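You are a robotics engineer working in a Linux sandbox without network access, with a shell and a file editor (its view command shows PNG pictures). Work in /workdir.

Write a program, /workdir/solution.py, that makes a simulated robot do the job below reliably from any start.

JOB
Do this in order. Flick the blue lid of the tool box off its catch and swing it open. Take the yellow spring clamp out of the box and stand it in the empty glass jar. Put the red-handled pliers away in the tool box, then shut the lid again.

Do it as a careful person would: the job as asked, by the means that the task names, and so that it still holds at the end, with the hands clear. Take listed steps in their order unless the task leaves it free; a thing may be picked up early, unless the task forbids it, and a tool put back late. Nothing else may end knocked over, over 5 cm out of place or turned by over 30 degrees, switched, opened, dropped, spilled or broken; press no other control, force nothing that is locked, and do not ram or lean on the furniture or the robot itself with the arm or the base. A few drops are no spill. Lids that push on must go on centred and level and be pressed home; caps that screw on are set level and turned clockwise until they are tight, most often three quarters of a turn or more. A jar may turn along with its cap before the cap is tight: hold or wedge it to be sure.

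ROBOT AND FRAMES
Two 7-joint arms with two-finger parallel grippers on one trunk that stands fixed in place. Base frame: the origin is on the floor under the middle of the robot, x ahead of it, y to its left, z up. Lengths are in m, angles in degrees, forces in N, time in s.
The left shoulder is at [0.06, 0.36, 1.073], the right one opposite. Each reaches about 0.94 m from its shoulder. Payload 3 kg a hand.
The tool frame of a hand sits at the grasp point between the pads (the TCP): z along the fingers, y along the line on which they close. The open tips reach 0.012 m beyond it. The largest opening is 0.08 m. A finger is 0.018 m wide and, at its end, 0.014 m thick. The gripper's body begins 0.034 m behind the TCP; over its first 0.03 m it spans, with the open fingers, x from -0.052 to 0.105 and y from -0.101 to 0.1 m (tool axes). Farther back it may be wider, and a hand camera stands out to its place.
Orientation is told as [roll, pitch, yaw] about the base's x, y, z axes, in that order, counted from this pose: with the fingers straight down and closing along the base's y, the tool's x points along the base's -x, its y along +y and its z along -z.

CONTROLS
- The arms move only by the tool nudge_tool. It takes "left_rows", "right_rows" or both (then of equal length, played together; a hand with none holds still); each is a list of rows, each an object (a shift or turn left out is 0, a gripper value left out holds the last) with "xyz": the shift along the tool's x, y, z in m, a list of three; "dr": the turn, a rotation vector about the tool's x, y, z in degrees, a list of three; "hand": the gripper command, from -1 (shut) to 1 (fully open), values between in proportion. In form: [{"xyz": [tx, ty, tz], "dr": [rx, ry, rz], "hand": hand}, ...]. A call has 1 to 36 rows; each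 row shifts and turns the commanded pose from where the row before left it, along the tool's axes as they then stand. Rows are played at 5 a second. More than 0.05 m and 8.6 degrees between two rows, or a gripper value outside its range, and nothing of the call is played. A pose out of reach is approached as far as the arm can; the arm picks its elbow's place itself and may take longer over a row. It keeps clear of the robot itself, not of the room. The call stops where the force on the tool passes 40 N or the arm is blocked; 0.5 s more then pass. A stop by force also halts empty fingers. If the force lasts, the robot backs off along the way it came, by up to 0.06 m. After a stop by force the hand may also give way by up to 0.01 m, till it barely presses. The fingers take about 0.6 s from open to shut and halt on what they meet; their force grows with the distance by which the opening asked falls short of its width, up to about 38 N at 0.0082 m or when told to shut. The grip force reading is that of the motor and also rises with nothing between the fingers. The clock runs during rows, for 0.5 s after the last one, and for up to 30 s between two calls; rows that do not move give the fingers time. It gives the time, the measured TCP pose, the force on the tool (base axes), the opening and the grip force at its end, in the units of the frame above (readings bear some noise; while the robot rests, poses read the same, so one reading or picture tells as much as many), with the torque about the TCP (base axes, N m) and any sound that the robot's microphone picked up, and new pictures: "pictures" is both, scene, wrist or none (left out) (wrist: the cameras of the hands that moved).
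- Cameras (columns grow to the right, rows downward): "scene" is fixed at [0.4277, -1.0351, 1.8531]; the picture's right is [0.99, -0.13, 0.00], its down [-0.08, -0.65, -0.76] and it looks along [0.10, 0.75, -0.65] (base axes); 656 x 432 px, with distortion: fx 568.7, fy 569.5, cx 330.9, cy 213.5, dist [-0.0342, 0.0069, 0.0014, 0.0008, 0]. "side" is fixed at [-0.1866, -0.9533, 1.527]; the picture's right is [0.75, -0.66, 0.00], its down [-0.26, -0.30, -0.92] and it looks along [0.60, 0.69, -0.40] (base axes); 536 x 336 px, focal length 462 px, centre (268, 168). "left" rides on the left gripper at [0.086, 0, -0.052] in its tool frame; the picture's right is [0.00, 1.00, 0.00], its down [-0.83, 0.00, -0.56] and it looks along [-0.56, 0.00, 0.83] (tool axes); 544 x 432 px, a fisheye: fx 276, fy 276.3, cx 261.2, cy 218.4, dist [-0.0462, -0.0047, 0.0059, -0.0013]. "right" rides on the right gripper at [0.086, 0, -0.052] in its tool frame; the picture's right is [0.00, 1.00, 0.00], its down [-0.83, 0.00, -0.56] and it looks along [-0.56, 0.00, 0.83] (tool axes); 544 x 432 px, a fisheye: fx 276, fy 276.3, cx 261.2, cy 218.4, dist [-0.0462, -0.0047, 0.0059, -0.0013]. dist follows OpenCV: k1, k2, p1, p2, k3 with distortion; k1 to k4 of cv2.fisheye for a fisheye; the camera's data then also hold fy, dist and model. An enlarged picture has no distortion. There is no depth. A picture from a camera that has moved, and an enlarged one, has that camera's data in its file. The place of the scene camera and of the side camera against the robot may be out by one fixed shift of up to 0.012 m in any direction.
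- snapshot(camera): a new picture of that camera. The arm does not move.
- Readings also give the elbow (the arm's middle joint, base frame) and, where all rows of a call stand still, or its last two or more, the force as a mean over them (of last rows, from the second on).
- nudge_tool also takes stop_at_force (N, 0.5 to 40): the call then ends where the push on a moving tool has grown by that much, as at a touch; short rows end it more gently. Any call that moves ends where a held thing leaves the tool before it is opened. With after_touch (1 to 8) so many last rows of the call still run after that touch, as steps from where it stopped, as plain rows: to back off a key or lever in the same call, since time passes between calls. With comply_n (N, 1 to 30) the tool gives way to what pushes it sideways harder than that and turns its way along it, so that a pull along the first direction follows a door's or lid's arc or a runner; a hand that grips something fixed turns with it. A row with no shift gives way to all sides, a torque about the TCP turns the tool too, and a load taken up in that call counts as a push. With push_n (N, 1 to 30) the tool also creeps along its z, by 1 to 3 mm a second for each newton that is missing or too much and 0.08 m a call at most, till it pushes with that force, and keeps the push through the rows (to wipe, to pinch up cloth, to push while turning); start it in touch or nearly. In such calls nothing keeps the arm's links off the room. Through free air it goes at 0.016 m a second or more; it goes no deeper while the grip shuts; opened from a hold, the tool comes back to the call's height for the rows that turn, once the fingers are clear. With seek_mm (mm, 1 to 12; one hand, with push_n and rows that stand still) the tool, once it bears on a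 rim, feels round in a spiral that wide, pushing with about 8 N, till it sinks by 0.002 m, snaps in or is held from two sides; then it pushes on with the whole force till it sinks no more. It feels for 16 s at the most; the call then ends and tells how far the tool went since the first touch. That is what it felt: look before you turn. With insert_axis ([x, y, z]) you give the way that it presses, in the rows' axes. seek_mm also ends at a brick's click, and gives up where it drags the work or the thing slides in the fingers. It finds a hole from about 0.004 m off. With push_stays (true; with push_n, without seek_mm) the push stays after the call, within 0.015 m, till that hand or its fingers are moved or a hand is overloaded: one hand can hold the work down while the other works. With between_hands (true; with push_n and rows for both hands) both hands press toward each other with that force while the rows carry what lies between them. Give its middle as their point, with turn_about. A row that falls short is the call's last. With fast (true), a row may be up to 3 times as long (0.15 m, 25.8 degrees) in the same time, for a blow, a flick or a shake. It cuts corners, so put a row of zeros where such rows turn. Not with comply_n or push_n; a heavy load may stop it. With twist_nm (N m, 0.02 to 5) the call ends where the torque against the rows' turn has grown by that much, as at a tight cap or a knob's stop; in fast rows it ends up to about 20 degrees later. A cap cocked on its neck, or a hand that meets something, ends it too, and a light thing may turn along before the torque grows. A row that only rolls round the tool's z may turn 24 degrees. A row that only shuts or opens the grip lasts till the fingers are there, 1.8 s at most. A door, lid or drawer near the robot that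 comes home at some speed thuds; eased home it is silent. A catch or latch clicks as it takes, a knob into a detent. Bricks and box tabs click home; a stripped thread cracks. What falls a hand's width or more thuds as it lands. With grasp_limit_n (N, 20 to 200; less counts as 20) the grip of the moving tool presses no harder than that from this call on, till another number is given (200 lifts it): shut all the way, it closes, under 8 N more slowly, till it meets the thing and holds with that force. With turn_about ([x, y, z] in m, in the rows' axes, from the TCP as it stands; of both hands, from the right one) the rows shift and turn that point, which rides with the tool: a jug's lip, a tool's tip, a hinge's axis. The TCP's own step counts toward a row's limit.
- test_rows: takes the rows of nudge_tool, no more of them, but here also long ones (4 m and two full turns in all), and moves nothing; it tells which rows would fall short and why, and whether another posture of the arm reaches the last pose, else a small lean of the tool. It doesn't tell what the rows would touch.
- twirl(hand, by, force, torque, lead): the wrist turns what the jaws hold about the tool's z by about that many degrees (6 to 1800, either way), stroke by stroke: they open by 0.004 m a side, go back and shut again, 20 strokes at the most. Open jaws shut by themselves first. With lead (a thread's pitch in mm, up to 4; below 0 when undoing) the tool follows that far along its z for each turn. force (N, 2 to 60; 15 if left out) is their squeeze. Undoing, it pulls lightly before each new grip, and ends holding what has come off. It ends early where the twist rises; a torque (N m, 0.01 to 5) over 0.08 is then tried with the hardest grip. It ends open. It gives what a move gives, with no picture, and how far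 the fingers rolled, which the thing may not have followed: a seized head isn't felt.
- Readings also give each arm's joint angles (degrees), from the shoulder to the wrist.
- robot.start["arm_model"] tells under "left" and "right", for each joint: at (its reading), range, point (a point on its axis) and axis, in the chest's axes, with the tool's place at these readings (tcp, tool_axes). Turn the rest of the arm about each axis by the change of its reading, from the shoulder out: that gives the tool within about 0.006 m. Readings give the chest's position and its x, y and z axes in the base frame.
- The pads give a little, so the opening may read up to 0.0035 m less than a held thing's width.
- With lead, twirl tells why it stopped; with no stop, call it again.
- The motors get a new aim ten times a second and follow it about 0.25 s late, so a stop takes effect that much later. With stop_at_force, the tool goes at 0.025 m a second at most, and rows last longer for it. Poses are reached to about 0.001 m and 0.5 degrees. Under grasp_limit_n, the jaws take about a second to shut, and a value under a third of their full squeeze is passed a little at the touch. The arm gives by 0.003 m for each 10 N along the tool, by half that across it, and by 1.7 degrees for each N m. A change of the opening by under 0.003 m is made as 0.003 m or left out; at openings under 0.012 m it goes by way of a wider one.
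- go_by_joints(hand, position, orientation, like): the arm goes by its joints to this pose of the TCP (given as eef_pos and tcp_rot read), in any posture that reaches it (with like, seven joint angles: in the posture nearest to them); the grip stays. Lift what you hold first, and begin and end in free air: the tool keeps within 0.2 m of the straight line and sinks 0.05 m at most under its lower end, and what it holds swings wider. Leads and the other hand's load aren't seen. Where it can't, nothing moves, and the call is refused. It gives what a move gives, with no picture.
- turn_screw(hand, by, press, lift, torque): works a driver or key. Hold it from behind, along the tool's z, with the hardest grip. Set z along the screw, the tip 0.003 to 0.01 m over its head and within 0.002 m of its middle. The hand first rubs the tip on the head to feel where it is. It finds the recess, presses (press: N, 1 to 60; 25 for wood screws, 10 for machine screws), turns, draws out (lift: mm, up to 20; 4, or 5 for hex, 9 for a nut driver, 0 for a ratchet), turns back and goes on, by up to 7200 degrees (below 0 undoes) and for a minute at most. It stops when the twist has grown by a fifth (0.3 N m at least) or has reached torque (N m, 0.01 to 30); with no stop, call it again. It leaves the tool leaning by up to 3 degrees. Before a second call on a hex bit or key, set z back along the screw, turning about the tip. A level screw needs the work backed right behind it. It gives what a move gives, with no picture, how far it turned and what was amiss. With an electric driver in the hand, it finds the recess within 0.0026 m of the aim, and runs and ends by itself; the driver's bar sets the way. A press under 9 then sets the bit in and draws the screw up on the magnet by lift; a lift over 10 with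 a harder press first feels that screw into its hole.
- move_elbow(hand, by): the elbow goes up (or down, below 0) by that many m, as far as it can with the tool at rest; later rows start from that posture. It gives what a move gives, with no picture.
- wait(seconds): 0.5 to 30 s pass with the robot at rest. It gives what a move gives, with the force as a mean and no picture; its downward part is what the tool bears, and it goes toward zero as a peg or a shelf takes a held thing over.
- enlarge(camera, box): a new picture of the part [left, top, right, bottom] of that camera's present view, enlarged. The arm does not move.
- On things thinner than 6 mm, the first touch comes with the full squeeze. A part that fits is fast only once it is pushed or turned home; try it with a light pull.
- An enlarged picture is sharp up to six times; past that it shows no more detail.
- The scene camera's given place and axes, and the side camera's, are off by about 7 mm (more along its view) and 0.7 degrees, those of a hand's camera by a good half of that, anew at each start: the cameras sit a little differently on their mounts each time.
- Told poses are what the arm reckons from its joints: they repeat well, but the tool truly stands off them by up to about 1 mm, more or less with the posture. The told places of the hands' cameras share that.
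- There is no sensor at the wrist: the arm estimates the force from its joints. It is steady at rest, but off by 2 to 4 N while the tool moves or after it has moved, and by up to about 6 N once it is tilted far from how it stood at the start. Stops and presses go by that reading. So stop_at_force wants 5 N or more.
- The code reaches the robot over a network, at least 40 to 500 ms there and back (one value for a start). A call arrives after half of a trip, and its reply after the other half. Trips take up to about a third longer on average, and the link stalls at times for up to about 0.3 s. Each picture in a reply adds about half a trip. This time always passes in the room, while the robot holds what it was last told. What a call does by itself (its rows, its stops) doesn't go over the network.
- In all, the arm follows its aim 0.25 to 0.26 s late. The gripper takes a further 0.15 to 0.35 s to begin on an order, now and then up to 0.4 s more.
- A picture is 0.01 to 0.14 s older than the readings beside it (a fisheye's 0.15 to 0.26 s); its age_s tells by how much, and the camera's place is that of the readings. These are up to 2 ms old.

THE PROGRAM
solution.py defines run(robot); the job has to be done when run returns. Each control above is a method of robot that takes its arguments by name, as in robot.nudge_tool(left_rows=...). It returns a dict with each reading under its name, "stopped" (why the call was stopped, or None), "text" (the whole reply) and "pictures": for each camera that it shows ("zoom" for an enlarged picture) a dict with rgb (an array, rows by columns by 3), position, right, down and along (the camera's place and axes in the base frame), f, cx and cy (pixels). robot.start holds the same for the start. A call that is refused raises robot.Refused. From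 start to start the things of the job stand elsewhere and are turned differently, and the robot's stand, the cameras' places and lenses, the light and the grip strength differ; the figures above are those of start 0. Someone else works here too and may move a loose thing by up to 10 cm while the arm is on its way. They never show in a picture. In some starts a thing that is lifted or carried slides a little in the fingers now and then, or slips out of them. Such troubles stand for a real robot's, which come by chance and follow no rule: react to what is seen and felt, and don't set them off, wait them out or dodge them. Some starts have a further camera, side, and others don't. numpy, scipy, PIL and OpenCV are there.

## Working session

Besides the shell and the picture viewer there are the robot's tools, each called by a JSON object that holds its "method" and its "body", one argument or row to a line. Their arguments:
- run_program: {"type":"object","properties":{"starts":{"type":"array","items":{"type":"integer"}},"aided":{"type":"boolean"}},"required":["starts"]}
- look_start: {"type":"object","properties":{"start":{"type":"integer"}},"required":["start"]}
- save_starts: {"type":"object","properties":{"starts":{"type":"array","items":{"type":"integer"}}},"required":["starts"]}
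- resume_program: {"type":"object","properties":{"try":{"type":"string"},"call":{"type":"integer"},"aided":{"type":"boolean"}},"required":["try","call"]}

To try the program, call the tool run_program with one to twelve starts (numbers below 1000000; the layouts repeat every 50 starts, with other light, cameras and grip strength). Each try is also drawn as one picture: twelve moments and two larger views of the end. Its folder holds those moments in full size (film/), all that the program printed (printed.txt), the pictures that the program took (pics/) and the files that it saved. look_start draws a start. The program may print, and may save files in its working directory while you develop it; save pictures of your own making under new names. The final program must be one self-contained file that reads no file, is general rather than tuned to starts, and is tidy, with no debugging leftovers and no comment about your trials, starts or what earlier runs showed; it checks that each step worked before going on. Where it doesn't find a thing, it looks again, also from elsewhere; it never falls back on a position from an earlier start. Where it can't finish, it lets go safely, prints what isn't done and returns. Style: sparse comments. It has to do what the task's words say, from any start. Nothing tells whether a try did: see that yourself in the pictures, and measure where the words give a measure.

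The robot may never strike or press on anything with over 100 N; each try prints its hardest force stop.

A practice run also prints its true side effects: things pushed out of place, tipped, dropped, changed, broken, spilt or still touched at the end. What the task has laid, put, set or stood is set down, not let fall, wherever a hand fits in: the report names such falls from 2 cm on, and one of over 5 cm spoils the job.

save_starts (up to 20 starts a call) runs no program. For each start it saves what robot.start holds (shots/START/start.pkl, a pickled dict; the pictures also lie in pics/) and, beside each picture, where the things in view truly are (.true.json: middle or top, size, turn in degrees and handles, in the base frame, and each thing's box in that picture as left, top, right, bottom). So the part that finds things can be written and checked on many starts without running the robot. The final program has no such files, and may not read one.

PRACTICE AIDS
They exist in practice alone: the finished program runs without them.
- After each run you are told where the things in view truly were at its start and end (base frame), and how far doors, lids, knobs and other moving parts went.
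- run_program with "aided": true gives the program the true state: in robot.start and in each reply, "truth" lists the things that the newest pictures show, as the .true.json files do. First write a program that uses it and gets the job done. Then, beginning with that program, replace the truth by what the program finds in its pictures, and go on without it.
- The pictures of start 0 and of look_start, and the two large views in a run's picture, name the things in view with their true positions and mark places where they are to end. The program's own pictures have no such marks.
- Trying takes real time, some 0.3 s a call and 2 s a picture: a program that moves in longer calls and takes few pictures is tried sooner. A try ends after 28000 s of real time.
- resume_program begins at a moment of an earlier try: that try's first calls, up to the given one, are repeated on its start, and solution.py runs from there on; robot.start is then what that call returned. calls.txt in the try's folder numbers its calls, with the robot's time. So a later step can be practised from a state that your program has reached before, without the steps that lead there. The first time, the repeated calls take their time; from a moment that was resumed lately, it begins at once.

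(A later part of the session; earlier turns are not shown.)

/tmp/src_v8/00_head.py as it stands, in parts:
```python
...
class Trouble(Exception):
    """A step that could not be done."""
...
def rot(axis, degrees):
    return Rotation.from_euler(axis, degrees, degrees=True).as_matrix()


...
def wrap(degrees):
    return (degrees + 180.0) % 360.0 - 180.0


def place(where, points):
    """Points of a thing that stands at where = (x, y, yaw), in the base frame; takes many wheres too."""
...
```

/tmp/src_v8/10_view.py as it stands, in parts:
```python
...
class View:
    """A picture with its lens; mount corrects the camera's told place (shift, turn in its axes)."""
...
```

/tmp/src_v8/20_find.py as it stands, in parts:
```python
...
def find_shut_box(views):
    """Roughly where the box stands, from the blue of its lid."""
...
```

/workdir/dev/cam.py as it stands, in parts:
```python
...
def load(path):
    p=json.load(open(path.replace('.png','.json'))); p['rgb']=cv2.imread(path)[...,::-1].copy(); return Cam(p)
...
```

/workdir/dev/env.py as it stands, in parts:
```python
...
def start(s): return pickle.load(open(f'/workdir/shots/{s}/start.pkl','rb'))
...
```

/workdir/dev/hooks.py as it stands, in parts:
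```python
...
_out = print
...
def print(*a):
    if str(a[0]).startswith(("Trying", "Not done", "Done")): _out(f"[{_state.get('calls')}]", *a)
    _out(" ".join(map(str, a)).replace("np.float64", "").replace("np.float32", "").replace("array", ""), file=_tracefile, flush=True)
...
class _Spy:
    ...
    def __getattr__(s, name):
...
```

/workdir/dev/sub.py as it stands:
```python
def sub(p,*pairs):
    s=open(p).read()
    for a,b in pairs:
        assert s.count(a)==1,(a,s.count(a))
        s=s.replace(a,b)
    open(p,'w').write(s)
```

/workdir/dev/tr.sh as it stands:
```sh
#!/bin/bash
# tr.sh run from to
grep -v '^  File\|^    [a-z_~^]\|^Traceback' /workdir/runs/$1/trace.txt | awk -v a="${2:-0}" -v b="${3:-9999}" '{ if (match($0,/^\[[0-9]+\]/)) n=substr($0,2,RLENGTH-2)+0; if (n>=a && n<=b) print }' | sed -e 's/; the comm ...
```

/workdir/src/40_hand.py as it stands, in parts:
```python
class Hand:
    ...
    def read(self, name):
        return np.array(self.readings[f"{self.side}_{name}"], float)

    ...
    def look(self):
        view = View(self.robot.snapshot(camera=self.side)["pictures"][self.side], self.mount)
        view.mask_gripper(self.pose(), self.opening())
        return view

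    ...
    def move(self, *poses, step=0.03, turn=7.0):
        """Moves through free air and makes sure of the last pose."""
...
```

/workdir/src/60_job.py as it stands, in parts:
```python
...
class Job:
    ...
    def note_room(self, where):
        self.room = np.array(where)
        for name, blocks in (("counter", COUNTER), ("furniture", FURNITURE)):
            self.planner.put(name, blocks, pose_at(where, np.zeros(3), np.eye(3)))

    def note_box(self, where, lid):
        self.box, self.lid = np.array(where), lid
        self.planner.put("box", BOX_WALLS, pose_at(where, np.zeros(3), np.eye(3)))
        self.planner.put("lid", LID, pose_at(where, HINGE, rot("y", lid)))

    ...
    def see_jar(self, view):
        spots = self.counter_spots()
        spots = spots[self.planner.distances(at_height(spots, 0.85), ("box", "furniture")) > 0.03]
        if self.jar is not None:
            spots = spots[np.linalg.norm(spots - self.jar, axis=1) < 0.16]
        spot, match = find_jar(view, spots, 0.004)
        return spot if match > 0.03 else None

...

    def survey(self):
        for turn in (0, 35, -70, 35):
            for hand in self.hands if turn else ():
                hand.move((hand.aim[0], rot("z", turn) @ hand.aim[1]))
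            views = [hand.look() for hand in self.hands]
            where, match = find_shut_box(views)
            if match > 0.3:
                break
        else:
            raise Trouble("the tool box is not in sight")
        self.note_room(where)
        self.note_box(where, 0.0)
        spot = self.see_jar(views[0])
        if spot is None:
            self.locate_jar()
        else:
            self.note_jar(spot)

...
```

```bash
cd /workdir && cat src/10_view.py
```

```text
# ---------------------------------------------------------------- pictures

GREY, BLUE, GREEN, YELLOW, RED = (1 / 3, 1 / 3, 1 / 3), (-1, 0, 1), (-1, 1, 0), (0.5, 0.5, -1), (1, -2, 1)


class View:
    """A picture with its lens; mount corrects the camera's told place (shift, turn in its axes)."""

    def __init__(self, picture, mount=np.zeros(6)):
        self.rgb = np.asarray(picture["rgb"])
        u, _, v = np.linalg.svd(np.array([picture[k] for k in ("right", "down", "along")], float))
        self.position = np.array(picture["position"], float) + mount[:3] @ (u @ v)
        self.axes = rotvec(mount[3:]).T @ (u @ v)
        self.focal = np.array([picture["f"], picture.get("fy", picture["f"])], float)
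        self.centre = np.array([picture["cx"], picture["cy"]], float)
        self.dist = np.array(picture.get("dist", np.zeros(5)), float)
        self.fisheye = picture.get("model") == "fisheye"
        self.log = np.log(cv2.GaussianBlur(self.rgb.astype(np.float32), (0, 0), 0.8) + 8)
        self.open = np.zeros(self.rgb.shape[:2], np.float32)
        self.open[3:-3, 3:-3] = 1
        if self.fisheye:
            rows, columns = np.indices(self.open.shape)
            self.open *= np.hypot(columns - self.centre[0], rows - self.centre[1]) < 0.96 * self.focal[0]

    def mask_gripper(self, pose, opening):
        def drawn(points):
            return self.project(pose[0] + np.array(points) @ pose[1].T).round().astype(np.int32)

        for side in (-1, 1):
            tip = lattice([-0.01, 0.01], side * (opening / 2 + np.array([-0.002, 0.016])), [0.013, -0.005])
            root = lattice([-0.011, 0.011], side * (opening / 2 + np.array([0.005, 0.029])), [-0.02, -0.034])
            cv2.fillConvexPoly(self.open, cv2.convexHull(drawn(np.vstack([tip, root]))), 0)
        body = drawn(lattice([0.022], span(0.1, 0.01), [-0.034]))
        cv2.fillPoly(self.open, [np.vstack([body, [[body[-1, 0], 2000], [body[0, 0], 2000]]]).astype(np.int32)], 0)

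    def pixels(self, rays):
        k = self.dist
        if self.fisheye:
            side = np.hypot(rays[..., 0], rays[..., 1]) + 1e-12
            angle = np.arctan2(side, rays[..., 2])
            a2 = np.minimum(angle * angle, 2.0)
            scale = angle * (1 + a2 * (k[0] + a2 * (k[1] + a2 * (k[2] + a2 * k[3])))) / side
            return rays[..., :2] * scale[..., None] * self.focal + self.centre
        flat = rays[..., :2] / np.maximum(rays[..., 2:], 1e-3)
        r2 = np.minimum((flat * flat).sum(-1, keepdims=True), 2.0)
        return flat * (1 + r2 * (k[0] + r2 * k[1])) * self.focal + self.centre

    def project(self, points):
        return self.pixels((np.asarray(points, float) - self.position) @ self.axes.T)

    def shows(self, uv):
        return sample(self.open, uv) > 0.5

    def contrast(self, red, green, blue):
        return self.log @ np.array([red, green, blue], np.float32)


def sample(image, uv):
    flat = np.ascontiguousarray(uv, np.float32).reshape(-1, 2)
    padded = np.pad(flat, ((0, -len(flat) % 256), (0, 0))).reshape(-1, 256, 2)
    values = cv2.remap(image, padded, None, cv2.INTER_LINEAR).reshape(-1, *image.shape[2:])
    return values[:len(flat)].reshape(uv.shape[:-1] + image.shape[2:])


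def best_fit(score, trials, steps, rounds=4):
    """The best of the trials, refined on ever finer lattices, and its score."""
    for k in range(rounds + 1):
        values = np.concatenate([score(part) for part in np.array_split(trials, len(trials) // 4000 + 1)])
        best = trials[values.argmax()]
        trials = best + lattice(*[span(2, 1) * step / 2 ** (k + 1) for step in steps])
    return best, values.max()


def edge(start, end, high_side, count):
    """Points along an edge, each with a neighbour along it and one on its high side."""
    start, end = np.array(start, float), np.array(end, float)
    points = start + np.outer((np.arange(count) + 0.5) / count, end - start)
    return np.stack([points, points + 0.001 * unit(end - start), points + 0.001 * np.array(high_side)], 1)


def outline(corners, z, count):
    """Edges from corner to corner (x, y), with the high side on the right."""
    corners = at_height(np.array(corners), z)
    return np.concatenate([edge(a, b, np.cross(unit(b - a), UP), count) for a, b in itertools.pairwise(corners)])


def both_sides(*edges):
    edges = np.concatenate(edges)
    return np.concatenate([edges, edges * [1, -1, 1]])


def edge_normals(uv):
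    along = unit(uv[..., 1, :] - uv[..., 0, :])
    normal = np.stack([-along[..., 1], along[..., 0]], -1)
    return normal * np.sign(((uv[..., 2, :] - uv[..., 0, :]) * normal).sum(-1, keepdims=True))


def edge_steps(image, uv, reach):
    normal = edge_normals(uv)
    return sample(image, uv[..., 0, :] + reach * normal) - sample(image, uv[..., 0, :] - reach * normal)


def fit_edges(view, tint, pixels_of, guess, sigma, reaches, least, either=False):
    """Adjusts the parameters till the edges lie on steps of their tint in the picture.

    Returns them with the share of the edge points in sight that agree."""
    x, sigma = np.array(guess, float), np.array(sigma, float)
    agree = 0.0
    for reach in reaches:
        uv = pixels_of(x)
        at, normal = uv[:, 0], edge_normals(uv)
        ok = view.shows(at)
        if ok.sum() < 10:
            return x, 0.0
        offsets = span(reach + 2.5, 0.5)
        across = at[:, None] + offsets[:, None] * normal[:, None]
        profile = (sample(view.log, across) * np.reshape(tint, (-1, 1, 3))).sum(-1)
        answer = profile[:, 8:-2] - profile[:, 2:-8]
        answer = np.where(np.reshape(either, (-1, 1)), np.abs(answer), answer)
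        offsets = offsets[5:-5]
        best = (answer * np.exp(-0.5 * (offsets / reach) ** 2))[:, 1:-1].argmax(1) + 1
        before, peak, after = (answer[np.arange(len(at)), best + d] for d in (-1, 0, 1))
        miss = offsets[best] + np.clip(0.25 * (after - before) / np.maximum(2 * peak - before - after, 1e-6), -1, 1)
        trust = ok * np.clip(peak / least - 0.5, 0, 1)
        slope = np.stack([((pixels_of(x + 0.01 * d)[:, 0] - at) * normal).sum(-1) * 100 for d in np.diag(sigma)], 1)
        step = np.zeros(len(x))
        for scale in (reach, reach / 2, max(reach / 4, 0.7), max(reach / 4, 0.7)):
            weight = trust / (1 + ((miss - slope @ step) / scale) ** 2) ** 2 / 2
            step = np.linalg.solve(slope.T * weight @ slope + np.eye(len(x)),
                                   slope.T @ (weight * miss) - (x - guess) / sigma)
        x += step * sigma
        agree = ((np.abs(miss - slope @ step) < 1.5) & (trust > 0.3)).sum() / ok.sum()
    return x, agree


# ---------------------------------------------------------------- hand cameras

CAMERA_PLACE = np.array([0.0864, 0.0, -0.0517])
CAMERA_AXES = np.array([[0.0, 1.0, 0.0], [-0.827, 0.0, -0.5622], [-0.5622, 0.0, 0.827]])


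def finger_edges(opening):
    """Edges of the fingers in the tool frame, and which of them may be lighter on either side."""
    y = opening / 2
    pad = both_sides(edge([0.0088, y + 0.0092, -0.004], [0.0088, y + 0.0092, 0.0098], [0, 1, 0], 14),
                     edge([0.0075, y + 0.008, -0.0046], [-0.008, y + 0.008, -0.0046], [0, 1, 0], 12))
    rim = both_sides(edge([0.0088, y + 0.0144, -0.004], [0.0088, y + 0.0144, 0.0098], [0, 1, 0], 6),
                     edge([0.0088, y + 0.001, 0.0108], [0.0088, y + 0.0135, 0.0108], [0, 0, 1], 8),
                     edge([-0.0088, y + 0.001, -0.0046], [-0.0088, y + 0.007, -0.0046], [0, 0, 1], 4),
                     edge([0.0088, y + 0.0166, -0.0062], [0.0088, y + 0.0258, -0.0195], [0, 1, 0], 6))
    return np.concatenate([pad, rim]), np.arange(len(pad) + len(rim)) >= len(pad)


def find_mount(picture, opening):
    """How a hand camera sits off its told place, from where it sees its own fingers."""
    view = View(picture)
    edges, either = finger_edges(opening)
    rays = (edges - CAMERA_PLACE) @ CAMERA_AXES.T
    shifts = lattice(span(0.0091, 0.0007), span(0.0091, 0.0007), span(0.013, 0.001))
    steps = edge_steps(view.contrast(*GREY), view.pixels(rays[::2] - shifts[:, None, None]), 2.0)
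    score = np.clip(np.where(either[::2], np.abs(steps), steps), -0.3, 0.3).mean(1)
    guess = np.append(shifts[score.argmax()], 0.0)
    x, agree = fit_edges(view, GREY, lambda x: view.pixels((rays - x[:3]) @ rot("z", x[3])), guess,
                         [0.003, 0.003, 0.003, 0.4], (4, 3, 2, 2), 0.08, either=either)
    return np.array([*x[:3], 0.0, 0.0, x[3]]), agree
```

```bash
cd /workdir && python - <<'E'
import pickle,glob,numpy as np
P=[]
for f in sorted(glob.glob('shots/*/start.pkl')):
    s=pickle.load(open(f,'rb')); P.append([*s['left_eef_pos'],*s['right_eef_pos'],s['left_tcp_rot'][2],s['right_tcp_rot'][2]])
P=np.array(P); print(len(P)); print(P.min(0)); print(P.max(0))
E
grep -h "find_shut_box" runs/0[45]*/trace.txt | sed 's/.*), (//; s/))//' | sort -n | head -5
```

```text
110
[ 0.3294 -0.0657  1.2886  0.344  -0.5429  1.2884 -0.2    -0.3   ]
[ 0.6119  0.3315  1.3956  0.622  -0.088   1.3967  0.2     0.3   ]
0.605949
0.60607684
0.60762036
0.6182264
0.6283996
```

```bash
cd /workdir && cat dev/env.py && cat > /tmp/t.py <<'E'
__name__='x'
exec(open('/workdir/dev/env.py').read())
def truth(s):
    d={}
    for f in glob.glob(f'/workdir/shots/{s}/pics/*.true.json'):
        for t in json.load(open(f))['things']: d[t['name']]=t
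    return d
for n in list(range(0,50,2))+list(range(1001,1050,2)):
    s=start(n); T=truth(n)
    ax=T['tool box lid']['axis']; yaw=np.degrees(np.arctan2(-ax[0],ax[1])); c=place([*T['tool box lid']['pivot'][:2],yaw],[-0.106,0,0])
    w,m=find_shut_box([View(s['pictures']['scene'])])
    print(n, np.round([(w[0]-c[0])*1000,(w[1]-c[1])*1000,wrap(w[2]-yaw)]), round(float(m),2), end=' | ')
E
python /tmp/t.py
```

```text
import pickle,json,glob,sys,time
for f in sorted(glob.glob('/workdir/src/[0-8]*.py')): exec(compile(open(f).read(),f,'exec'))
np.set_printoptions(precision=4,suppress=True,linewidth=200)
def loadpic(path):
    p=json.load(open(path.replace('.png','.json'))); p['rgb']=cv2.imread(path)[...,::-1].copy(); return p
def start(s): return pickle.load(open(f'/workdir/shots/{s}/start.pkl','rb'))
def mounts(s):
    st=start(s); return {h:find_mount(st['pictures'][h],st[h+'_opening'])[0] for h in HANDS}
def rect(v,o,ex,ey,ru,rv,res,gain=1,step=0.01):
    us=np.arange(ru[0],ru[1],res*np.sign(ru[1]-ru[0])); vs=np.arange(rv[0],rv[1],res*np.sign(rv[1]-rv[0]))
    g=np.array(o)+us[None,:,None]*np.array(ex)+vs[:,None,None]*np.array(ey)
    uv=v.project(g).astype(np.float32)
    im=cv2.remap(v.rgb,uv[...,0],uv[...,1],cv2.INTER_CUBIC)
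    im=np.clip(255*(im[...,::-1]/255.*gain)**0.7,0,255).astype(np.uint8).copy()
    U=[(i,a) for a in np.arange(-1,1.5,step) for i in [np.abs(us-a).argmin()] if abs(us[i]-a)<res]
    V=[(i,a) for a in np.arange(-1,1.5,step) for i in [np.abs(vs-a).argmin()] if abs(vs[i]-a)<res]
    for i,a in U:
        cv2.putText(im,'%d'%round(a*1000),(int(i)-10,12),0,0.33,(0,255,255))
        for j,b in V: im[j,i]=(0,255,255)
    for j,b in V: cv2.putText(im,'%d'%round(b*1000),(1,int(j)+4),0,0.33,(0,255,255))
    return im
def stack(ims,cols=1):
    h=max(i.shape[0] for i in ims); w=max(i.shape[1] for i in ims)
    if cols==1: return np.vstack([np.pad(i,((0,0),(0,w-i.shape[1]),(0,0))) for i in ims])
    ims=[np.pad(i,((0,h-i.shape[0]),(0,w-i.shape[1]),(0,0))) for i in ims]
    ims+=[np.zeros_like(ims[0])]*(-len(ims)%cols)
    return np.vstack([np.hstack(ims[i:i+cols]) for i in range(0,len(ims),cols)])
def tool_pose(view):
    """tool pose from the told camera place"""
    R=view.axes.T@CAMERA_AXES
    u,_,v=np.linalg.svd(R); R=u@v
    return view.position-R@CAMERA_PLACE,R
_m={}
def wview(path,s,opening=0.08):
    h='left' if 'left' in path else 'right'
    if s not in _m: _m[s]=mounts(s)
    p=loadpic(path); pose=tool_pose(View(p)); v=View(p,_m[s][h]); v.mask_gripper(pose,opening); v.pose=pose; return v
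def draw(v,pts=None,scale=2,gain=1.0,mask=False,col=(0,255,0),im=None):
    if im is None:
        im=np.clip(255*(v.rgb[...,::-1]/255.*gain)**0.7,0,255).astype(np.uint8)
        if mask: im=(im*(0.5+0.5*v.open[...,None])).astype(np.uint8)
        im=cv2.resize(im,None,fx=scale,fy=scale,interpolation=cv2.INTER_CUBIC)
    if pts is not None:
        for u in v.project(np.reshape(pts,(-1,3))):
            if np.abs(u).max()<2000: cv2.circle(im,tuple(((u+0.5)*scale-0.5).round().astype(int).tolist()),1,col,-1)
    return im
def things(s,cam='scene'):
    d=json.load(open(f'/workdir/shots/{s}/pics/000_{cam}.true.json'))
    L=d if isinstance(d,list) else [v for v in d.values() if isinstance(v,list)][0]
    return {t['name']:t for t in L}
def all_things(s):
    T={}
    for cam in ('side','scene','left','right'):
        try: T.update(things(s,cam))
        except FileNotFoundError: pass
    return T
def start_box(s):
    l=all_things(s)['tool box lid']; ax=l['axis']; yaw=np.degrees(np.arctan2(-ax[0],ax[1])); c=place([*l['pivot'][:2],yaw],[-0.106,0,0]); return np.array([*c[:2],yaw])
0 [  4. -38.   0.] 0.8 | 2 [ -7. -45.  -3.] 0.61 | 4 [ 9. 23.  0.] 0.59 | 6 [ -8. -30.   1.] 0.55 | 8 [-3.  9.  1.] 0.71 | 10 [ 23. -25.  -1.] 0.76 | 12 [3. 2. 1.] 1.0 | 14 [25. -8. -3.] 0.66 | 16 [11. 25.  3.] 0.53 | 18 [ 6. 27.  1.] 0.73 | 20 [-11. -19.  -1.] 0.5 | 22 [-11. -34.   1.] 0.54 | 24 [  4. -33.   0.] 0.67 | 26 [-7. -9.  0.] 0.82 | 28 [-14. -23.   1.] 0.54 | 30 [-30. -17.   1.] 0.51 | 32 [-5. 23.  1.] 0.53 | 34 [  1. -19.   2.] 0.6 | 36 [-3. -9.  0.] 0.81 | 38 [-2. 75.  1.] 0.76 | 40 [ 29. -20.   0.] 0.62 | 42 [  3. -25.   0.] 0.81 | 44 [-46.  -9.   2.] 0.55 | 46 [-17.  33.  -1.] 0.81 | 48 [-8. -9. -1.] 0.73 | 1001 [-32. -25.  -3.] 0.57 | 1003 [ -3. -28.  -4.] 0.6 | 1005 [ 17. -39.  -1.]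 0.69 | 1007 [ -8. -30.   0.] 0.45 | 1009 [ -2. -11.   1.] 0.78 | 1011 [-19. -23.   1.] 0.52 | 1013 [ -5. -23.   1.] 0.53 | 1015 [25. 50.  0.] 0.54 | 1017 [-5. -9.  1.] 0.55 | 1019 [  4. -28.   0.] 0.81 | 1021 [-7.  0.  0.] 0.81 | 1023 [-2. 50.  0.] 0.59 | 1025 [ 12. -20.  -1.] 0.62 | 1027 [-14.   0.   1.] 0.53 | 1029 [ -2. -22.   0.] 0.62 | 1031 [-16. -42.  -3.] 0.57 | 1033 [-38.  -6.   0.] 0.57 | 1035 [-5. 12. -1.] 0.86 | 1037 [ 18. -25.   1.] 0.47 | 1039 [17. 22. -1.] 0.8 | 1041 [  6. -22.   0.] 0.73 | 1043 [ 11. -17.  -1.] 0.77 | 1045 [-0.  5. -1.] 0.96 | 1047 [22.  3.  3.] 0.55 | 1049 [-14. -23.  -2.] 0.57 | 
```

```bash
cd /workdir && python - <<'E'
import sys; sys.path.insert(0,'dev')
from sub import sub
sub('src/60_job.py',
('''    def survey(self):
        for turn in (0, 35, -70, 35):
            for hand in self.hands if turn else ():
                hand.move((hand.aim[0], rot("z", turn) @ hand.aim[1]))
            views = [hand.look() for hand in self.hands]
            where, match = find_shut_box(views)
            if match > 0.3:
                break
        else:
            raise Trouble("the tool box is not in sight")
        self.note_room(where)
        self.note_box(where, 0.0)
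        spot = self.see_jar(views[0])
''','''    def views_around(self):
        """Sets of pictures: from both hands, then with the hands turned aside, and last from the scene camera."""
        for turn in (0, 35, -70, 35):
            for hand in self.hands if turn else ():
                hand.move((hand.aim[0], rot("z", turn) @ hand.aim[1]))
            yield [hand.look() for hand in self.hands]
        yield [View(self.robot.snapshot(camera="scene")["pictures"]["scene"])]

    def survey(self):
        where = next((where for where, match in map(find_shut_box, self.views_around()) if match > 0.3), None)
        if where is None:
            raise Trouble("the tool box is not in sight")
        self.note_room(where)
        self.note_box(where, 0.0)
        spot = self.see_jar(self.hands[0].look())
'''))
E
cat > /tmp/x.py <<'E'

_fsb = find_shut_box
def find_shut_box(views):
    where, match = _fsb(views)
    _out("views", len(views), where, round(float(match), 2))
    return where, match * (len(views) == 1)
class _Spy2(_Spy):
    def snapshot(s, camera):
        if camera == "scene": return s._r.snapshot(camera=camera)
        return _Spy.__getattr__(s, "snapshot")(camera=camera)
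_Spy = _Spy2 if False else _Spy
E
sed -i '/^class _Spy2/,$d' /tmp/x.py; dev/build.sh /tmp/x.py
```

```text
1717 solution.py
```

{"method": "run_program", "body": {
  "starts": [38,44],
  "aided": true
}}

```text
start 38: the program ran to its end; ended at 269 s after 120 calls; force stops 0; side effects: none; picture: runs/052_start38/film.png
truly, at the start (base frame, m): tool box lid middle [0.729, 0.0, 0.987], turned to -0.0 degrees (shut 0.0, open 105.0); preserving jar middle [0.609, -0.377, 0.876], turned 164.0 degrees; pliers middle [0.578, 0.332, 0.828], turned 88.0 degrees; cheese safe right door middle [0.489, 0.57, 1.3], turned to 0.0 degrees (shut 0.0, open 95.0)
truly, at the end (base frame, m): tool box lid middle [0.728, 0.0, 0.987], turned to -0.0 degrees (shut 0.0, open 105.0); spring clamp middle [0.619, -0.396, 0.904], turned -65.0 degrees; preserving jar middle [0.609, -0.378, 0.876], turned 165.0 degrees; pliers middle [0.721, -0.002, 0.832], turned -41.0 degrees; cheese safe right door middle [0.489, 0.57, 1.3], turned to 0.0 degrees (shut 0.0, open 95.0); cheese safe left door middle [0.191, 0.57, 1.3], turned to 0.0 degrees (shut 0.0, open 95.0)
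truly, parts that move: tool box lid turns from 0 (shut) to 105 (open) degrees: -0 at the start, -0 to 105 on the way, -0 at the end; cheese safe right door turns from 0 (shut) to 95 (open) degrees: 0 at the start, 0 to 0 on the way, 0 at the end; slow cooker heat dial turns from 210 (shut) to 0 (open) degrees: 210 at the start, 210 to 210 on the way, 210 at the end; jam table spoon drawer slides from 0 (shut) to 352 (open) mm: 0 at the start, 0 to 0 on the way, 0 at the end; jam table lid drawer slides from 0 (shut) to 352 (open) mm: 0 at the start, 0 to 0 on the way, 0 at the end; left hot plate heat dial turns from 210 (shut) to 0 (open) degrees: 210 at the start, 210 to 210 on the way, 210 at the end; raisins tin lid turns from 0 (shut) to 105 (open) degrees: -0 at the start, -0 to -0 on the way, -0 at the end; vanilla tin lid turns from 0 (shut) to 105 (open) degrees: -0 at the start, -0 to -0 on the way, -0 at the end
views 2 [ 0.7484  0.0016 -0.9375] 0.64
views 2 [0.7469 0.0016 0.    ] 0.64
views 2 [ 0.7422  0.     -4.6875] 0.63
views 2 [ 0.7469  0.0016 -0.9375] 0.64
views 1 [0.7281 0.0734 0.9375] 0.76
[120] Done.

start 44: the program ran to its end; ended at 213 s after 112 calls; force stops 0; side effects: none; picture: runs/052_start44/film.png
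truly, at the start (base frame, m): tool box lid middle [0.629, 0.05, 0.987], turned to -0.0 degrees (shut 0.0, open 105.0); preserving jar middle [0.557, -0.238, 0.876], turned 2.0 degrees; pliers middle [0.506, 0.362, 0.828], turned -70.0 degrees; cheese safe right door middle [0.389, 0.62, 1.3], turned to 0.0 degrees (shut 0.0, open 95.0)
truly, at the end (base frame, m): tool box lid middle [0.606, 0.049, 0.987], turned to -0.0 degrees (shut 0.0, open 105.0); spring clamp middle [0.574, -0.249, 0.905], turned -34.0 degrees; preserving jar middle [0.556, -0.239, 0.876], turned 1.0 degrees; pliers middle [0.615, 0.044, 0.832], turned 42.0 degrees; tool box top [0.607, 0.049, 0.824], turned -90.0 degrees; cheese safe right door middle [0.389, 0.62, 1.3], turned to 0.0 degrees (shut 0.0, open 95.0); cheese safe left door middle [0.091, 0.62, 1.3], turned to 0.0 degrees (shut 0.0, open 95.0)
truly, parts that move: tool box lid turns from 0 (shut) to 105 (open) degrees: -0 at the start, -0 to 105 on the way, -0 at the end; cheese safe right door turns from 0 (shut) to 95 (open) degrees: 0 at the start, 0 to 0 on the way, 0 at the end; jam table spoon drawer slides from 0 (shut) to 352 (open) mm: 0 at the start, 0 to 0 on the way, 0 at the end; left hot plate heat dial turns from 210 (shut) to 0 (open) degrees: 210 at the start, 210 to 210 on the way, 210 at the end; jam table lid drawer slides from 0 (shut) to 352 (open) mm: 0 at the start, 0 to 0 on the way, 0 at the end; raisins tin lid turns from 0 (shut) to 105 (open) degrees: -0 at the start, -0 to -0 on the way, -0 at the end; vanilla tin lid turns from 0 (shut) to 105 (open) degrees: -0 at the start, -0 to -0 on the way, -0 at the end; poppy tin lid turns from 0 (shut) to 105 (open) degrees: -0 at the start, -0 to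 -0 on the way, -0 at the end
views 2 [0.6281 0.0453 0.    ] 0.74
views 2 [0.6297 0.0484 0.    ] 0.73
views 2 [0.6281 0.0469 0.    ] 0.77
views 2 [0.6281 0.0469 0.    ] 0.75
views 1 [0.5844 0.0406 1.875 ] 0.55
[112] Done.
```

```bash
cd /workdir && ls runs/043_start145 && cat runs/043_start145/printed.txt && W=200 dev/tr.sh 043_start145 83 135 | grep -v 'go_by\|travel'
```

```text
calls.txt
film
film.png
log.pkl
pics
printed.txt
solution.py
trace.txt
[91] Trying to put the pliers in the box: the pliers slipped out of the fingers.
[135] Done.
[83] nudge left t=165.9 [0.6249, 0.3044, 0.8353] [0.0, -0.2, -150.6] F [0.0, 0.8, 1.9] op 0.049 35.6 q [-107, -66, 106, 117, 74, 66, -188]
[84] nudge left t=168.5 [0.6248, 0.3043, 0.9757] [0.1, -0.1, -150.6] F [0.6, 1.4, -2.3] op 0.0482 34.0 q [-101, -58, 91, 116, 61, 76, -184]
[85] look left 
 > find_held 21 ['pliers'] (([-0.0027, 0.0001, 0.0127]), ([-175.5 , 0.9375, 180. ]), (0.9820355770323012))
 > fit_held 21 ['pliers'] (([-0.0025, -0.0001, 0.0101]), ([ 179.7542, 1.7488, -179.9224]), (0.5338983050847458))
== aim_at_box
[86] nudge left t=174.2 [0.664, -0.0034, 1.0605] [-0.2, -0.1, 0.0] F [-2.0, 0.6, -1.1] op 0.048 34.4 q [-102, -71, 85, 74, 73, 99, 1]
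[87] look left 
 > fit_box 22 [] (([ 0.6678, -0.0012, -0.2665]), (104.958131230106), (0.8405797101449275))
[88] nudge left t=177.0 [0.6696, -0.0002, 1.0322] [-0.2, 0.3, -43.8] F [-1.8, 0.4, -0.3] op 0.048 34.1 q [-102, -72, 88, 76, 72, 96, -43]
[89] look left 
 > find_held 23 ['pliers'] (([-0.0028, -0.0001, 0.0126]), ([-179.4931, -0.6878, -179.9454]), (0.977070257282257))
 > fit_held 23 ['pliers'] (([-0.0023, 0.0013, 0.0078]), ([-178.5296, 1.9137, -179.9748]), (0.6694915254237288))
== lay_down
[90] nudge left t=182.0 [0.6695, 0.0002, 0.9306] [-0.1, 0.3, -44.2] F [-2.1, 1.3, 1.7] op 0.0382 0.0 q [-100, -78, 94, 82, 78, 88, -46] stopped in row 21 (left hand): the held thing left the tool
[91] nudge left t=184.1 [0.6701, 0.0006, 1.0325] [-0.1, 0.3, -44.2] F [-1.6, 1.3, 0.3] op 0.0 26.1 q [-102, -71, 89, 76, 71, 96, -43]
Trying to put the pliers in the box: the pliers slipped out of the fingers.
== stow_pliers
== locate
[92] nudge left t=187.6 [0.6203, 0.2591, 1.1205] [-0.4, 0.1, 0.1] F [0.4, -0.4, 1.1] op 0.0 25.9 q [-100, -68, 72, 103, 64, 102, -30]
[93] look left 
 > find_lying 24 ['pliers'] (([ 0.4747, 0.352 , 275.375 ]), (0.3894062))
[94] nudge left t=191.1 [0.5611, 0.378, 1.1201] [-0.2, 0.2, -0.1] F [-1.4, 2.3, 0.2] op 0.0 25.6 q [-101, -67, 66, 117, 59, 99, -45]
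[95] look left 
 > find_lying 25 ['pliers'] (None, 0.0)
[96] nudge left t=194.1 [0.5486, 0.4261, 1.1015] [0.0, -19.9, 45.1] F [0.6, -0.7, 2.9] op 0.0 25.5 q [-96, -82, 65, 132, 69, 82, -8]
[97] look left 
 > find_lying 26 ['pliers'] (None, 0.0)
[98] nudge left t=198.7 [0.6631, -0.0012, 1.0602] [0.0, 0.0, -0.1] F [-1.2, 1.8, 0.0] op 0.0 25.9 q [-102, -71, 85, 75, 73, 99, 1]
[99] look left 
 > fit_box 27 [] (([ 0.6666, -0.003 , -0.0007]), (105.0157758175964), (0.9142857142857143))
 > find_lying 27 ['pliers'] (([ 0.6734, -0.0138, 312. ]), (0.9488139))
 > find_lying 27 ['pliers'] (([ 0.468 , 0.2258, 131.375 ]), (0.25467938))
== hover
[100] nudge left t=202.5 [0.6739, -0.0131, 0.9775] [0.0, 0.1, -38.0] F [-1.2, 0.5, 1.2] op 0.0 25.8 q [-102, -75, 92, 76, 75, 92, -37]
[101] nudge left t=204.3 [0.6737, -0.0135, 0.9782] [0.0, 0.1, -38.1] F [-2.3, 0.7, 0.7] op 0.0798 0.0 q [-102, -75, 92, 76, 75, 92, -37]
[102] look left 
 > find_lying 28 ['pliers'] (([ 0.6738, -0.0121, 311.625 ]), (0.9730412))
[103] nudge left t=206.1 [0.6741, -0.0111, 0.8879] [0.0, 0.1, -38.1] F [-0.7, 1.4, 3.1] op 0.0798 0.1 q [-101, -81, 96, 80, 80, 86, -38]
[104] look left 
 > find_lying 29 ['pliers'] (([ 0.6744, -0.0118, 312.375 ]), (0.9783231))
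[105] nudge left t=207.3 [0.6748, -0.0114, 0.8667] [0.0, 0.1, -37.6] F [-0.7, 0.9, 3.0] op 0.0798 0.1 q [-102, -83, 98, 79, 81, 84, -38]
[106] nudge left t=209.7 [0.6749, -0.0122, 0.8387] [0.0, 0.1, -37.7] F [-0.4, 0.3, 2.2] op 0.0798 0.0 q [-102, -84, 100, 79, 82, 82, -38]
[107] nudge left t=211.7 [0.6748, -0.0122, 0.8389] [-0.1, 0.0, -37.7] F [0.0, -2.2, 4.6] op 0.0506 34.7 q [-102, -84, 100, 79, 82, 82, -38]
[108] nudge left t=214.3 [0.6745, -0.0118, 0.9782] [-0.1, 0.0, -37.7] F [-1.3, 0.2, -2.0] op 0.0506 34.8 q [-102, -75, 92, 77, 75, 92, -36]
[109] look left 
 > find_held 30 ['pliers'] (([0.0003, 0. , 0.0082]), ([-177.4862, -6.803 , -179.5629]), (0.978399978044298))
 > fit_held 30 ['pliers'] (([ 0.0024, -0.0014, 0.0047]), ([ 179.9358, -10.0508, -179.8684]), (0.6779661016949152))
== aim_at_box
[110] nudge left t=216.8 [0.6616, -0.003, 1.0609] [-0.2, -0.1, -0.3] F [-0.5, 0.0, -1.0] op 0.0506 35.0 q [-102, -71, 85, 75, 73, 99, 1]
[111] look left 
 > fit_box 31 [] (([ 0.667 , -0.0027, -0.0101]), (105.02268412610694), (0.7971014492753623))
[112] nudge left t=219.3 [0.6736, -0.0026, 1.0273] [-0.2, 0.0, -40.0] F [-0.2, 1.8, -0.5] op 0.0504 34.5 q [-103, -72, 89, 75, 73, 96, -39]
[113] look left 
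 > find_held 32 ['pliers'] (([ 0.002 , -0.0015, 0.0072]), ([-179.3008, -10.4232, -179.7352]), (0.9880770002365112))
 > fit_held 32 ['pliers'] (([ 0.0022, -0.0013, 0.0047]), ([ 179.5198, -9.7295, -179.9486]), (0.711864406779661))
== lay_down
[114] nudge left t=227.6 [0.6735, -0.0033, 0.8505] [-0.2, 0.1, -39.9] F [-0.6, 1.2, 0.5] op 0.0504 34.6 q [-101, -83, 99, 81, 82, 82, -41]
[115] nudge left t=229.4 [0.6735, -0.0032, 0.8389] [-0.1, 0.1, -39.9] F [-3.2, 1.2, 6.0] op 0.0504 34.7 q [-102, -84, 100, 81, 82, 81, -41]
[116] nudge left t=232.7 [0.6735, -0.0032, 0.8389] [-0.2, 0.1, -39.9] F [-1.3, 0.9, 2.0] op 0.0664 0.0 q [-102, -84, 100, 81, 82, 81, -41]
[117] nudge left t=235.9 [0.6736, -0.0023, 1.0282] [-0.1, 0.1, -39.9] F [-0.2, -0.4, 0.0] op 0.0664 0.0 q [-103, -71, 90, 75, 72, 95, -38]
[118] look left 
 > find_lying 33 ['pliers'] (([ 0.6711, -0.0039, 309.75 ]), (0.96891236))
== shut_lid
== lower_lid
[119] nudge left t=241.8 [0.4194, 0.4013, 1.331] [-0.2, 0.2, 45.0] F [-0.6, 1.3, 0.2] op 0.0664 0.0 q [-98, -60, 39, 106, 40, 121, -7]
[120] nudge right t=247.4 [0.7827, -0.0002, 1.1786] [0.3, 42.8, -179.5] F [-0.4, 2.5, 1.9] op 0.08 0.1 q [5, 32, 33, 76, -52, 47, -125]
[121] nudge right t=248.2 [0.7841, -0.0037, 1.1819] [0.0, 42.9, -179.9] F [-0.1, 1.0, 2.0] op 0.08 0.1 q [5, 32, 33, 76, -52, 47, -125]
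[122] look right 
 > fit_box 34 [] (([ 0.6692, -0.003 , 0.3882]), (104.70892666936616), (0.9444444444444444))
[123] nudge right t=249.5 [0.8396, -0.0029, 1.1824] [0.0, 42.7, -179.8] F [-1.0, 2.5, 1.9] op 0.08 0.0 q [10, 45, 31, 54, -51, 53, -134]
[124] nudge right t=252.1 [0.8336, -0.0031, 1.1596] [0.1, 43.3, -179.8] F [1.8, 0.8, 3.7] op 0.08 0.0 q [9, 43, 30, 61, -53, 48, -130]
[125] nudge right t=253.8 [0.8338, -0.0024, 1.1595] [-0.1, 43.3, -179.8] F [3.1, 3.8, 4.6] op 0.0699 34.9 q [9, 43, 30, 61, -53, 48, -130]
[126] nudge right t=261.6 [0.5645, -0.0017, 0.967] [-0.5, 88.5, 179.8] F [-4.9, 0.9, 4.3] op 0.0699 35.0 q [21, 21, 27, 133, -132, 75, -27]
[127] nudge right t=262.9 [0.5645, -0.0015, 0.962] [-1.2, 89.5, 179.0] F [-4.6, 1.5, 6.2] op 0.0699 34.7 q [21, 22, 27, 132, -133, 77, -27]
[128] nudge right t=263.9 [0.5645, -0.0015, 0.9587] [-2.4, 90.0, 177.8] F [-2.8, 1.8, 5.6] op 0.0699 35.3 q [21, 22, 26, 132, -134, 78, -26] heard: click
[129] nudge right t=264.7 [0.5645, -0.0015, 0.9586] [-2.8, 90.0, 177.4] F [-3.4, 1.4, 5.6] op 0.0699 35.1 q [21, 22, 26, 132, -134, 78, -26]
[130] nudge right t=266.6 [0.5645, -0.0015, 0.9586] [-4.3, 90.0, 175.9] F [1.6, 1.9, 4.5] op 0.0798 0.0 q [21, 22, 26, 132, -134, 78, -26]
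[131] nudge right t=267.8 [0.5416, -0.0012, 0.9599] [-5.6, 90.0, 174.6] F [0.7, 2.0, 3.6] op 0.0798 0.1 q [22, 20, 28, 135, -131, 79, -26]
[132] nudge right t=269.4 [0.4907, -0.0015, 0.9661] [-6.4, 90.0, 173.8] F [0.8, 2.4, 5.3] op 0.0798 0.1 q [25, 16, 31, 142, -126, 82, -25]
[133] nudge right t=271.2 [0.4907, -0.0016, 0.9661] [-9.2, 90.0, 171.0] F [0.1, 2.4, 5.2] op 0.0 26.8 q [25, 16, 30, 141, -126, 82, -25]
[134] look right 
 > fit_box 35 [] (([ 0.6815, -0.0023, 0.0377]), (0.1638798081482039), (1.0))
== let_go
[135] nudge right t=276.7 [0.3386, -0.4003, 1.3302] [0.4, -0.2, 44.7] F [-0.8, -0.1, -1.5] op 0.0 26.7 q [16, -45, -12, 118, -9, 106, -40]
Done.
```

```bash
cd /workdir && for d in runs/04[789]_* runs/05[02]_*; do echo -n "$(basename $d): "; awk '/== stow_pliers/{s=1} s&&/== aim_at_box/{printf "| "} s&&/== hover/{printf "h "} s&&/ bite /{printf "%s ", $2} END{print ""}' $d/trace.txt; done; echo clamp; for d in runs/04[789]_* runs/05[012]_*; do echo -n "$(basename $d): "; awk '/== stow_pliers/{s=1} !s&&/ bite /{printf "%s ", $2} END{print ""}' $d/trace.txt; done
```

```text
047_start119: h h h h 18.1 | 18.0 17.9 
047_start145: h h h 14.9 | 15.1 
047_start93: h 17.4 | 17.5 | h 17.0 | 18.2 
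047_start95: h h h 16.7 | 16.8 
048_start206: h h h h 16.3 | 15.4 
048_start218: h h 14.5 | 15.4 
048_start225: h 17.2 | 13.9 
048_start226: h h 11.6 h 11.2 h 9.7 | 14.6 14.9 
048_start228: h h h h 15.0 | 15.8 
048_start243: h h h h 15.0 | h 14.4 | 13.9 
049_start226: h 9.0 h h h 14.6 | 18.5 18.0 
050_start202: h h h 14.0 | 17.5 
050_start203: h h 14.2 | 13.9 
050_start212: h h h 14.5 | 15.2 
050_start219: h h h h h h 11.8 | 12.5 
050_start222: h 13.5 | 15.7 
050_start231: h 13.9 | 14.1 
050_start240: h 15.8 | 18.6 
050_start245: h h h 15.2 | 15.1 
052_start38: h 16.1 | 16.7 
052_start44: h 15.9 | 15.1 
clamp
047_start119: 18.7 16.1 15.5 15.6 
047_start145: 20.8 17.5 16.8 17.2 
047_start93: 12.2 9.9 7.9 7.9 
047_start95: 19.6 17.4 15.4 16.0 
048_start206: 15.5 15.6 14.3 15.2 
048_start218: 16.5 16.7 16.5 16.5 
048_start225: 20.1 17.6 16.7 15.4 
048_start226: 15.4 15.1 14.4 14.4 
048_start228: 16.5 16.0 15.2 15.5 
048_start243: 19.6 18.6 19.8 19.4 
049_start226: 15.8 15.1 15.1 15.0 
050_start202: 16.7 16.6 16.4 17.0 
050_start203: 18.1 17.2 16.9 17.1 
050_start212: 19.3 15.8 16.0 15.7 
050_start219: 18.8 18.4 18.7 17.3 
050_start222: 16.7 16.8 16.0 16.4 
050_start231: 19.1 18.2 18.6 18.3 
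050_start240: 19.0 17.3 16.8 16.7 
050_start245: 13.9 10.1 6.9 6.8 
051_start11: 14.6 15.1 15.7 15.6 
051_start7: 14.5 14.2 14.4 14.6 
052_start38: 18.6 15.4 14.7 14.8 
052_start44: 18.1 18.1 17.1 17.4 
```

```bash
cd /workdir && W=190 dev/tr.sh 050_start245 22 56 | grep -v 'travel\|find_held'; echo; W=190 dev/tr.sh 047_start93 26 52 | grep  'fit_held\|bite'
```

```text
[22] nudge right t=48.2 [0.7852, 0.0008, 1.1818] [-0.3, 43.0, -179.6] F [0.7, -1.9, 0.7] op 0.08 0.1 q [9, 31, 27, 75, -48, 45, -127]
[23] look right 
 > fit_box 6 [] (([ 0.6714, -0.003 , 0.7494]), (103.24114686182357), (0.875))
== move_clamp
== take_clamp
== locate
[24] nudge right t=55.0 [0.6676, -0.0033, 1.0604] [0.0, 0.0, 0.8] F [1.4, -0.9, -1.8] op 0.08 0.1 q [20, 30, 13, 79, -7, 72, 33]
[25] look right 
 > fit_box 7 [] (([ 0.6705, -0.0007, 1.193 ]), (105.00658545166395), (0.7183098591549296))
 > find_lying 7 ['clamp'] (([ 0.7013, -0.0012, 179.875 ]), (0.92811376))
 > find_lying 7 ['clamp'] (([ 0.8117, 0.5541, 257.125 ]), (0.22449014))
== hover
[26] nudge right t=57.8 [0.7022, -0.0021, 0.9805] [0.0, -0.1, -0.2] F [0.8, 2.1, 0.0] op 0.08 0.1 q [20, 40, 14, 75, -9, 66, 34]
[27] look right 
 > find_lying 8 ['clamp'] (([ 0.7002, -0.0008, 180.625 ]), (0.9490236))
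[28] nudge right t=59.6 [0.7009, -0.0018, 0.8905] [-0.1, 0.0, 0.9] F [-0.6, 1.3, -0.5] op 0.08 0.0 q [20, 45, 13, 79, -11, 57, 34]
[29] look right 
 > find_lying 9 ['clamp'] (([ 0.6997, -0.0006, 180.625 ]), (0.8900075))
[30] nudge right t=60.9 [0.6939, -0.0015, 0.8687] [-0.1, 0.0, 0.8] F [0.4, 0.6, 1.8] op 0.08 0.0 q [20, 46, 12, 81, -11, 54, 34]
[31] nudge right t=63.3 [0.694, -0.0017, 0.8407] [-0.1, 0.1, 0.8] F [1.7, 0.9, 2.4] op 0.08 0.1 q [20, 48, 12, 81, -11, 52, 34]
[32] nudge right t=64.9 [0.701, -0.0013, 0.8409] [-0.1, 0.1, 0.8] F [-0.9, -0.9, 1.2] op 0.08 0.0 q [20, 50, 12, 78, -11, 53, 34]
[33] nudge right t=66.7 [0.7009, -0.0012, 0.8408] [-0.1, 0.1, 0.8] F [-0.8, -0.8, 1.3] op 0.0688 10.0 q [20, 50, 12, 78, -11, 53, 34]
[34] nudge right t=69.3 [0.7002, -0.001, 0.9804] [-0.1, 0.0, 0.8] F [-0.6, -0.4, -2.8] op 0.0686 9.1 q [20, 39, 13, 75, -9, 66, 33]
[35] look right 
 > fit_held 10 ['clamp'] (([-0.0046, 0. , 0.014 ]), ([-53.836 , 0.2982, 0.0036]), (0.7045454545454546))
 bite 13.9
[36] nudge right t=71.6 [0.7003, -0.0009, 1.0799] [-0.1, 0.1, 0.8] F [-0.5, 1.2, -1.2] op 0.0686 9.1 q [21, 37, 13, 64, -8, 80, 32]
== aim_at_jar
[37] nudge right t=75.8 [0.7165, -0.3959, 1.1009] [0.2, -25.1, -44.9] F [0.5, 2.0, -1.9] op 0.0686 9.2 q [6, 9, -6, 108, -23, 46, 58]
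[38] look right 
 > fit_held 11 ['clamp'] (([-0.0058, -0.0008, 0.0152]), ([-54.334 , 0.3395, -3.5763]), (0.8120300751879699))
 bite 10.1
 > find_jar 11 [] (([ 0.6327, -0.4917]), (0.07419520900363014))
[39] nudge right t=78.3 [0.6233, -0.4814, 1.0742] [0.0, -35.7, -48.0] F [1.6, 0.7, -1.8] op 0.0686 9.6 q [2, -5, -12, 132, -46, 31, 73]
[40] look right 
 > fit_held 12 ['clamp'] (([-0.0077, -0.0001, 0.0181]), ([-52.6905, 0.6841, -3.1963]), (0.717391304347826))
 bite 6.9
 > find_jar 12 [] (([ 0.6305, -0.4897]), (0.07953453063964844))
 > jar_has_moved 12 [] False
[41] nudge right t=79.6 [0.6201, -0.4789, 1.0597] [-0.4, -37.2, -47.8] F [-0.9, -1.0, 0.5] op 0.0686 9.0 q [1, -4, -11, 133, -51, 30, 78]
[42] nudge right t=81.6 [0.6201, -0.4796, 1.0417] [-0.4, -37.1, -47.8] F [1.9, -1.8, -1.4] op 0.0686 9.1 q [1, -2, -11, 134, -54, 28, 81]
[43] look right 
 > fit_held 13 ['clamp'] (([-0.0079, 0.0002, 0.0186]), ([-52.6474, 0.7314, -2.671 ]), (0.7101449275362319))
 bite 6.8
 > find_jar 13 [] (([ 0.6302, -0.4895]), (0.07088173548380534))
 > jar_has_moved 13 [] False
== stand_clamp
[44] nudge right t=86.5 [0.6202, -0.4792, 0.9777] [-0.5, -37.6, -47.3] F [0.8, -2.5, -0.8] op 0.0686 9.3 q [0, 5, -12, 134, -66, 22, 94]
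[45] nudge right t=88.1 [0.6203, -0.4791, 0.9777] [-0.5, -37.5, -47.0] F [-0.5, -1.5, -0.8] op 0.0536 31.7 q [0, 5, -12, 134, -66, 22, 94]
[46] nudge right t=90.4 [0.6198, -0.4787, 0.9572] [-0.6, -37.5, -47.0] F [1.2, -3.7, -1.3] op 0.0536 31.7 q [0, 8, -13, 134, -70, 20, 98]
[47] nudge right t=92.8 [0.6201, -0.479, 0.9576] [-0.5, -37.4, -47.1] F [0.6, -2.4, -0.6] op 0.08 0.1 q [0, 8, -13, 134, -70, 20, 98]
[48] nudge right t=94.2 [0.6201, -0.4793, 0.9738] [-0.6, -37.3, -47.1] F [2.0, 0.7, -5.4] op 0.08 0.3 q [0, 5, -12, 134, -66, 22, 94]
[49] nudge right t=96.3 [0.6203, -0.4792, 0.9752] [-0.8, -37.7, -46.9] F [2.4, -2.0, -2.1] op 0.0543 32.2 q [0, 5, -12, 134, -66, 22, 94]
[50] nudge right t=98.5 [0.6201, -0.4792, 0.96] [-0.7, -37.7, -47.0] F [-0.6, -1.4, -0.1] op 0.0543 31.8 q [0, 7, -13, 134, -70, 21, 98] stopped in row 7 (right hand): the force on the tool 
[51] nudge right t=102.1 [0.6201, -0.4791, 0.9595] [-0.8, -37.6, -46.9] F [-1.6, -1.4, -0.5] op 0.08 0.0 q [0, 7, -13, 134, -70, 21, 98]
[52] nudge right t=103.5 [0.5815, -0.4408, 0.9707] [-0.7, -37.2, -46.9] F [1.8, -4.5, 0.6] op 0.08 0.1 q [2, -1, -10, 141, -69, 25, 100]
[53] look right 
 > standing_match 14 [] 0.66212547
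[54] nudge right t=106.0 [0.5816, -0.4407, 1.0905] [-1.2, -37.0, -46.5] F [2.1, -1.2, -1.3] op 0.08 0.0 q [5, -14, -10, 139, -49, 37, 78]
== stow_pliers
== locate
[55] nudge right t=111.7 [0.4221, 0.241, 1.0521] [0.1, -39.8, 45.4] F [-2.0, 0.8, 0.1] op 0.08 0.1 q [36, 17, 22, 113, -48, 16, 52]
[56] look right 
 > find_lying 15 ['pliers'] (([ 0.6053, 0.2439, 190.125 ]), (0.828679))
== hover
== push_aside
== hover

 > fit_held 11 ['clamp'] (([-0.0074, -0.0005, 0.0134]), ([-62.258 , 0.1423, -0.0985]), (0.6893939393939394))
 bite 12.2
```

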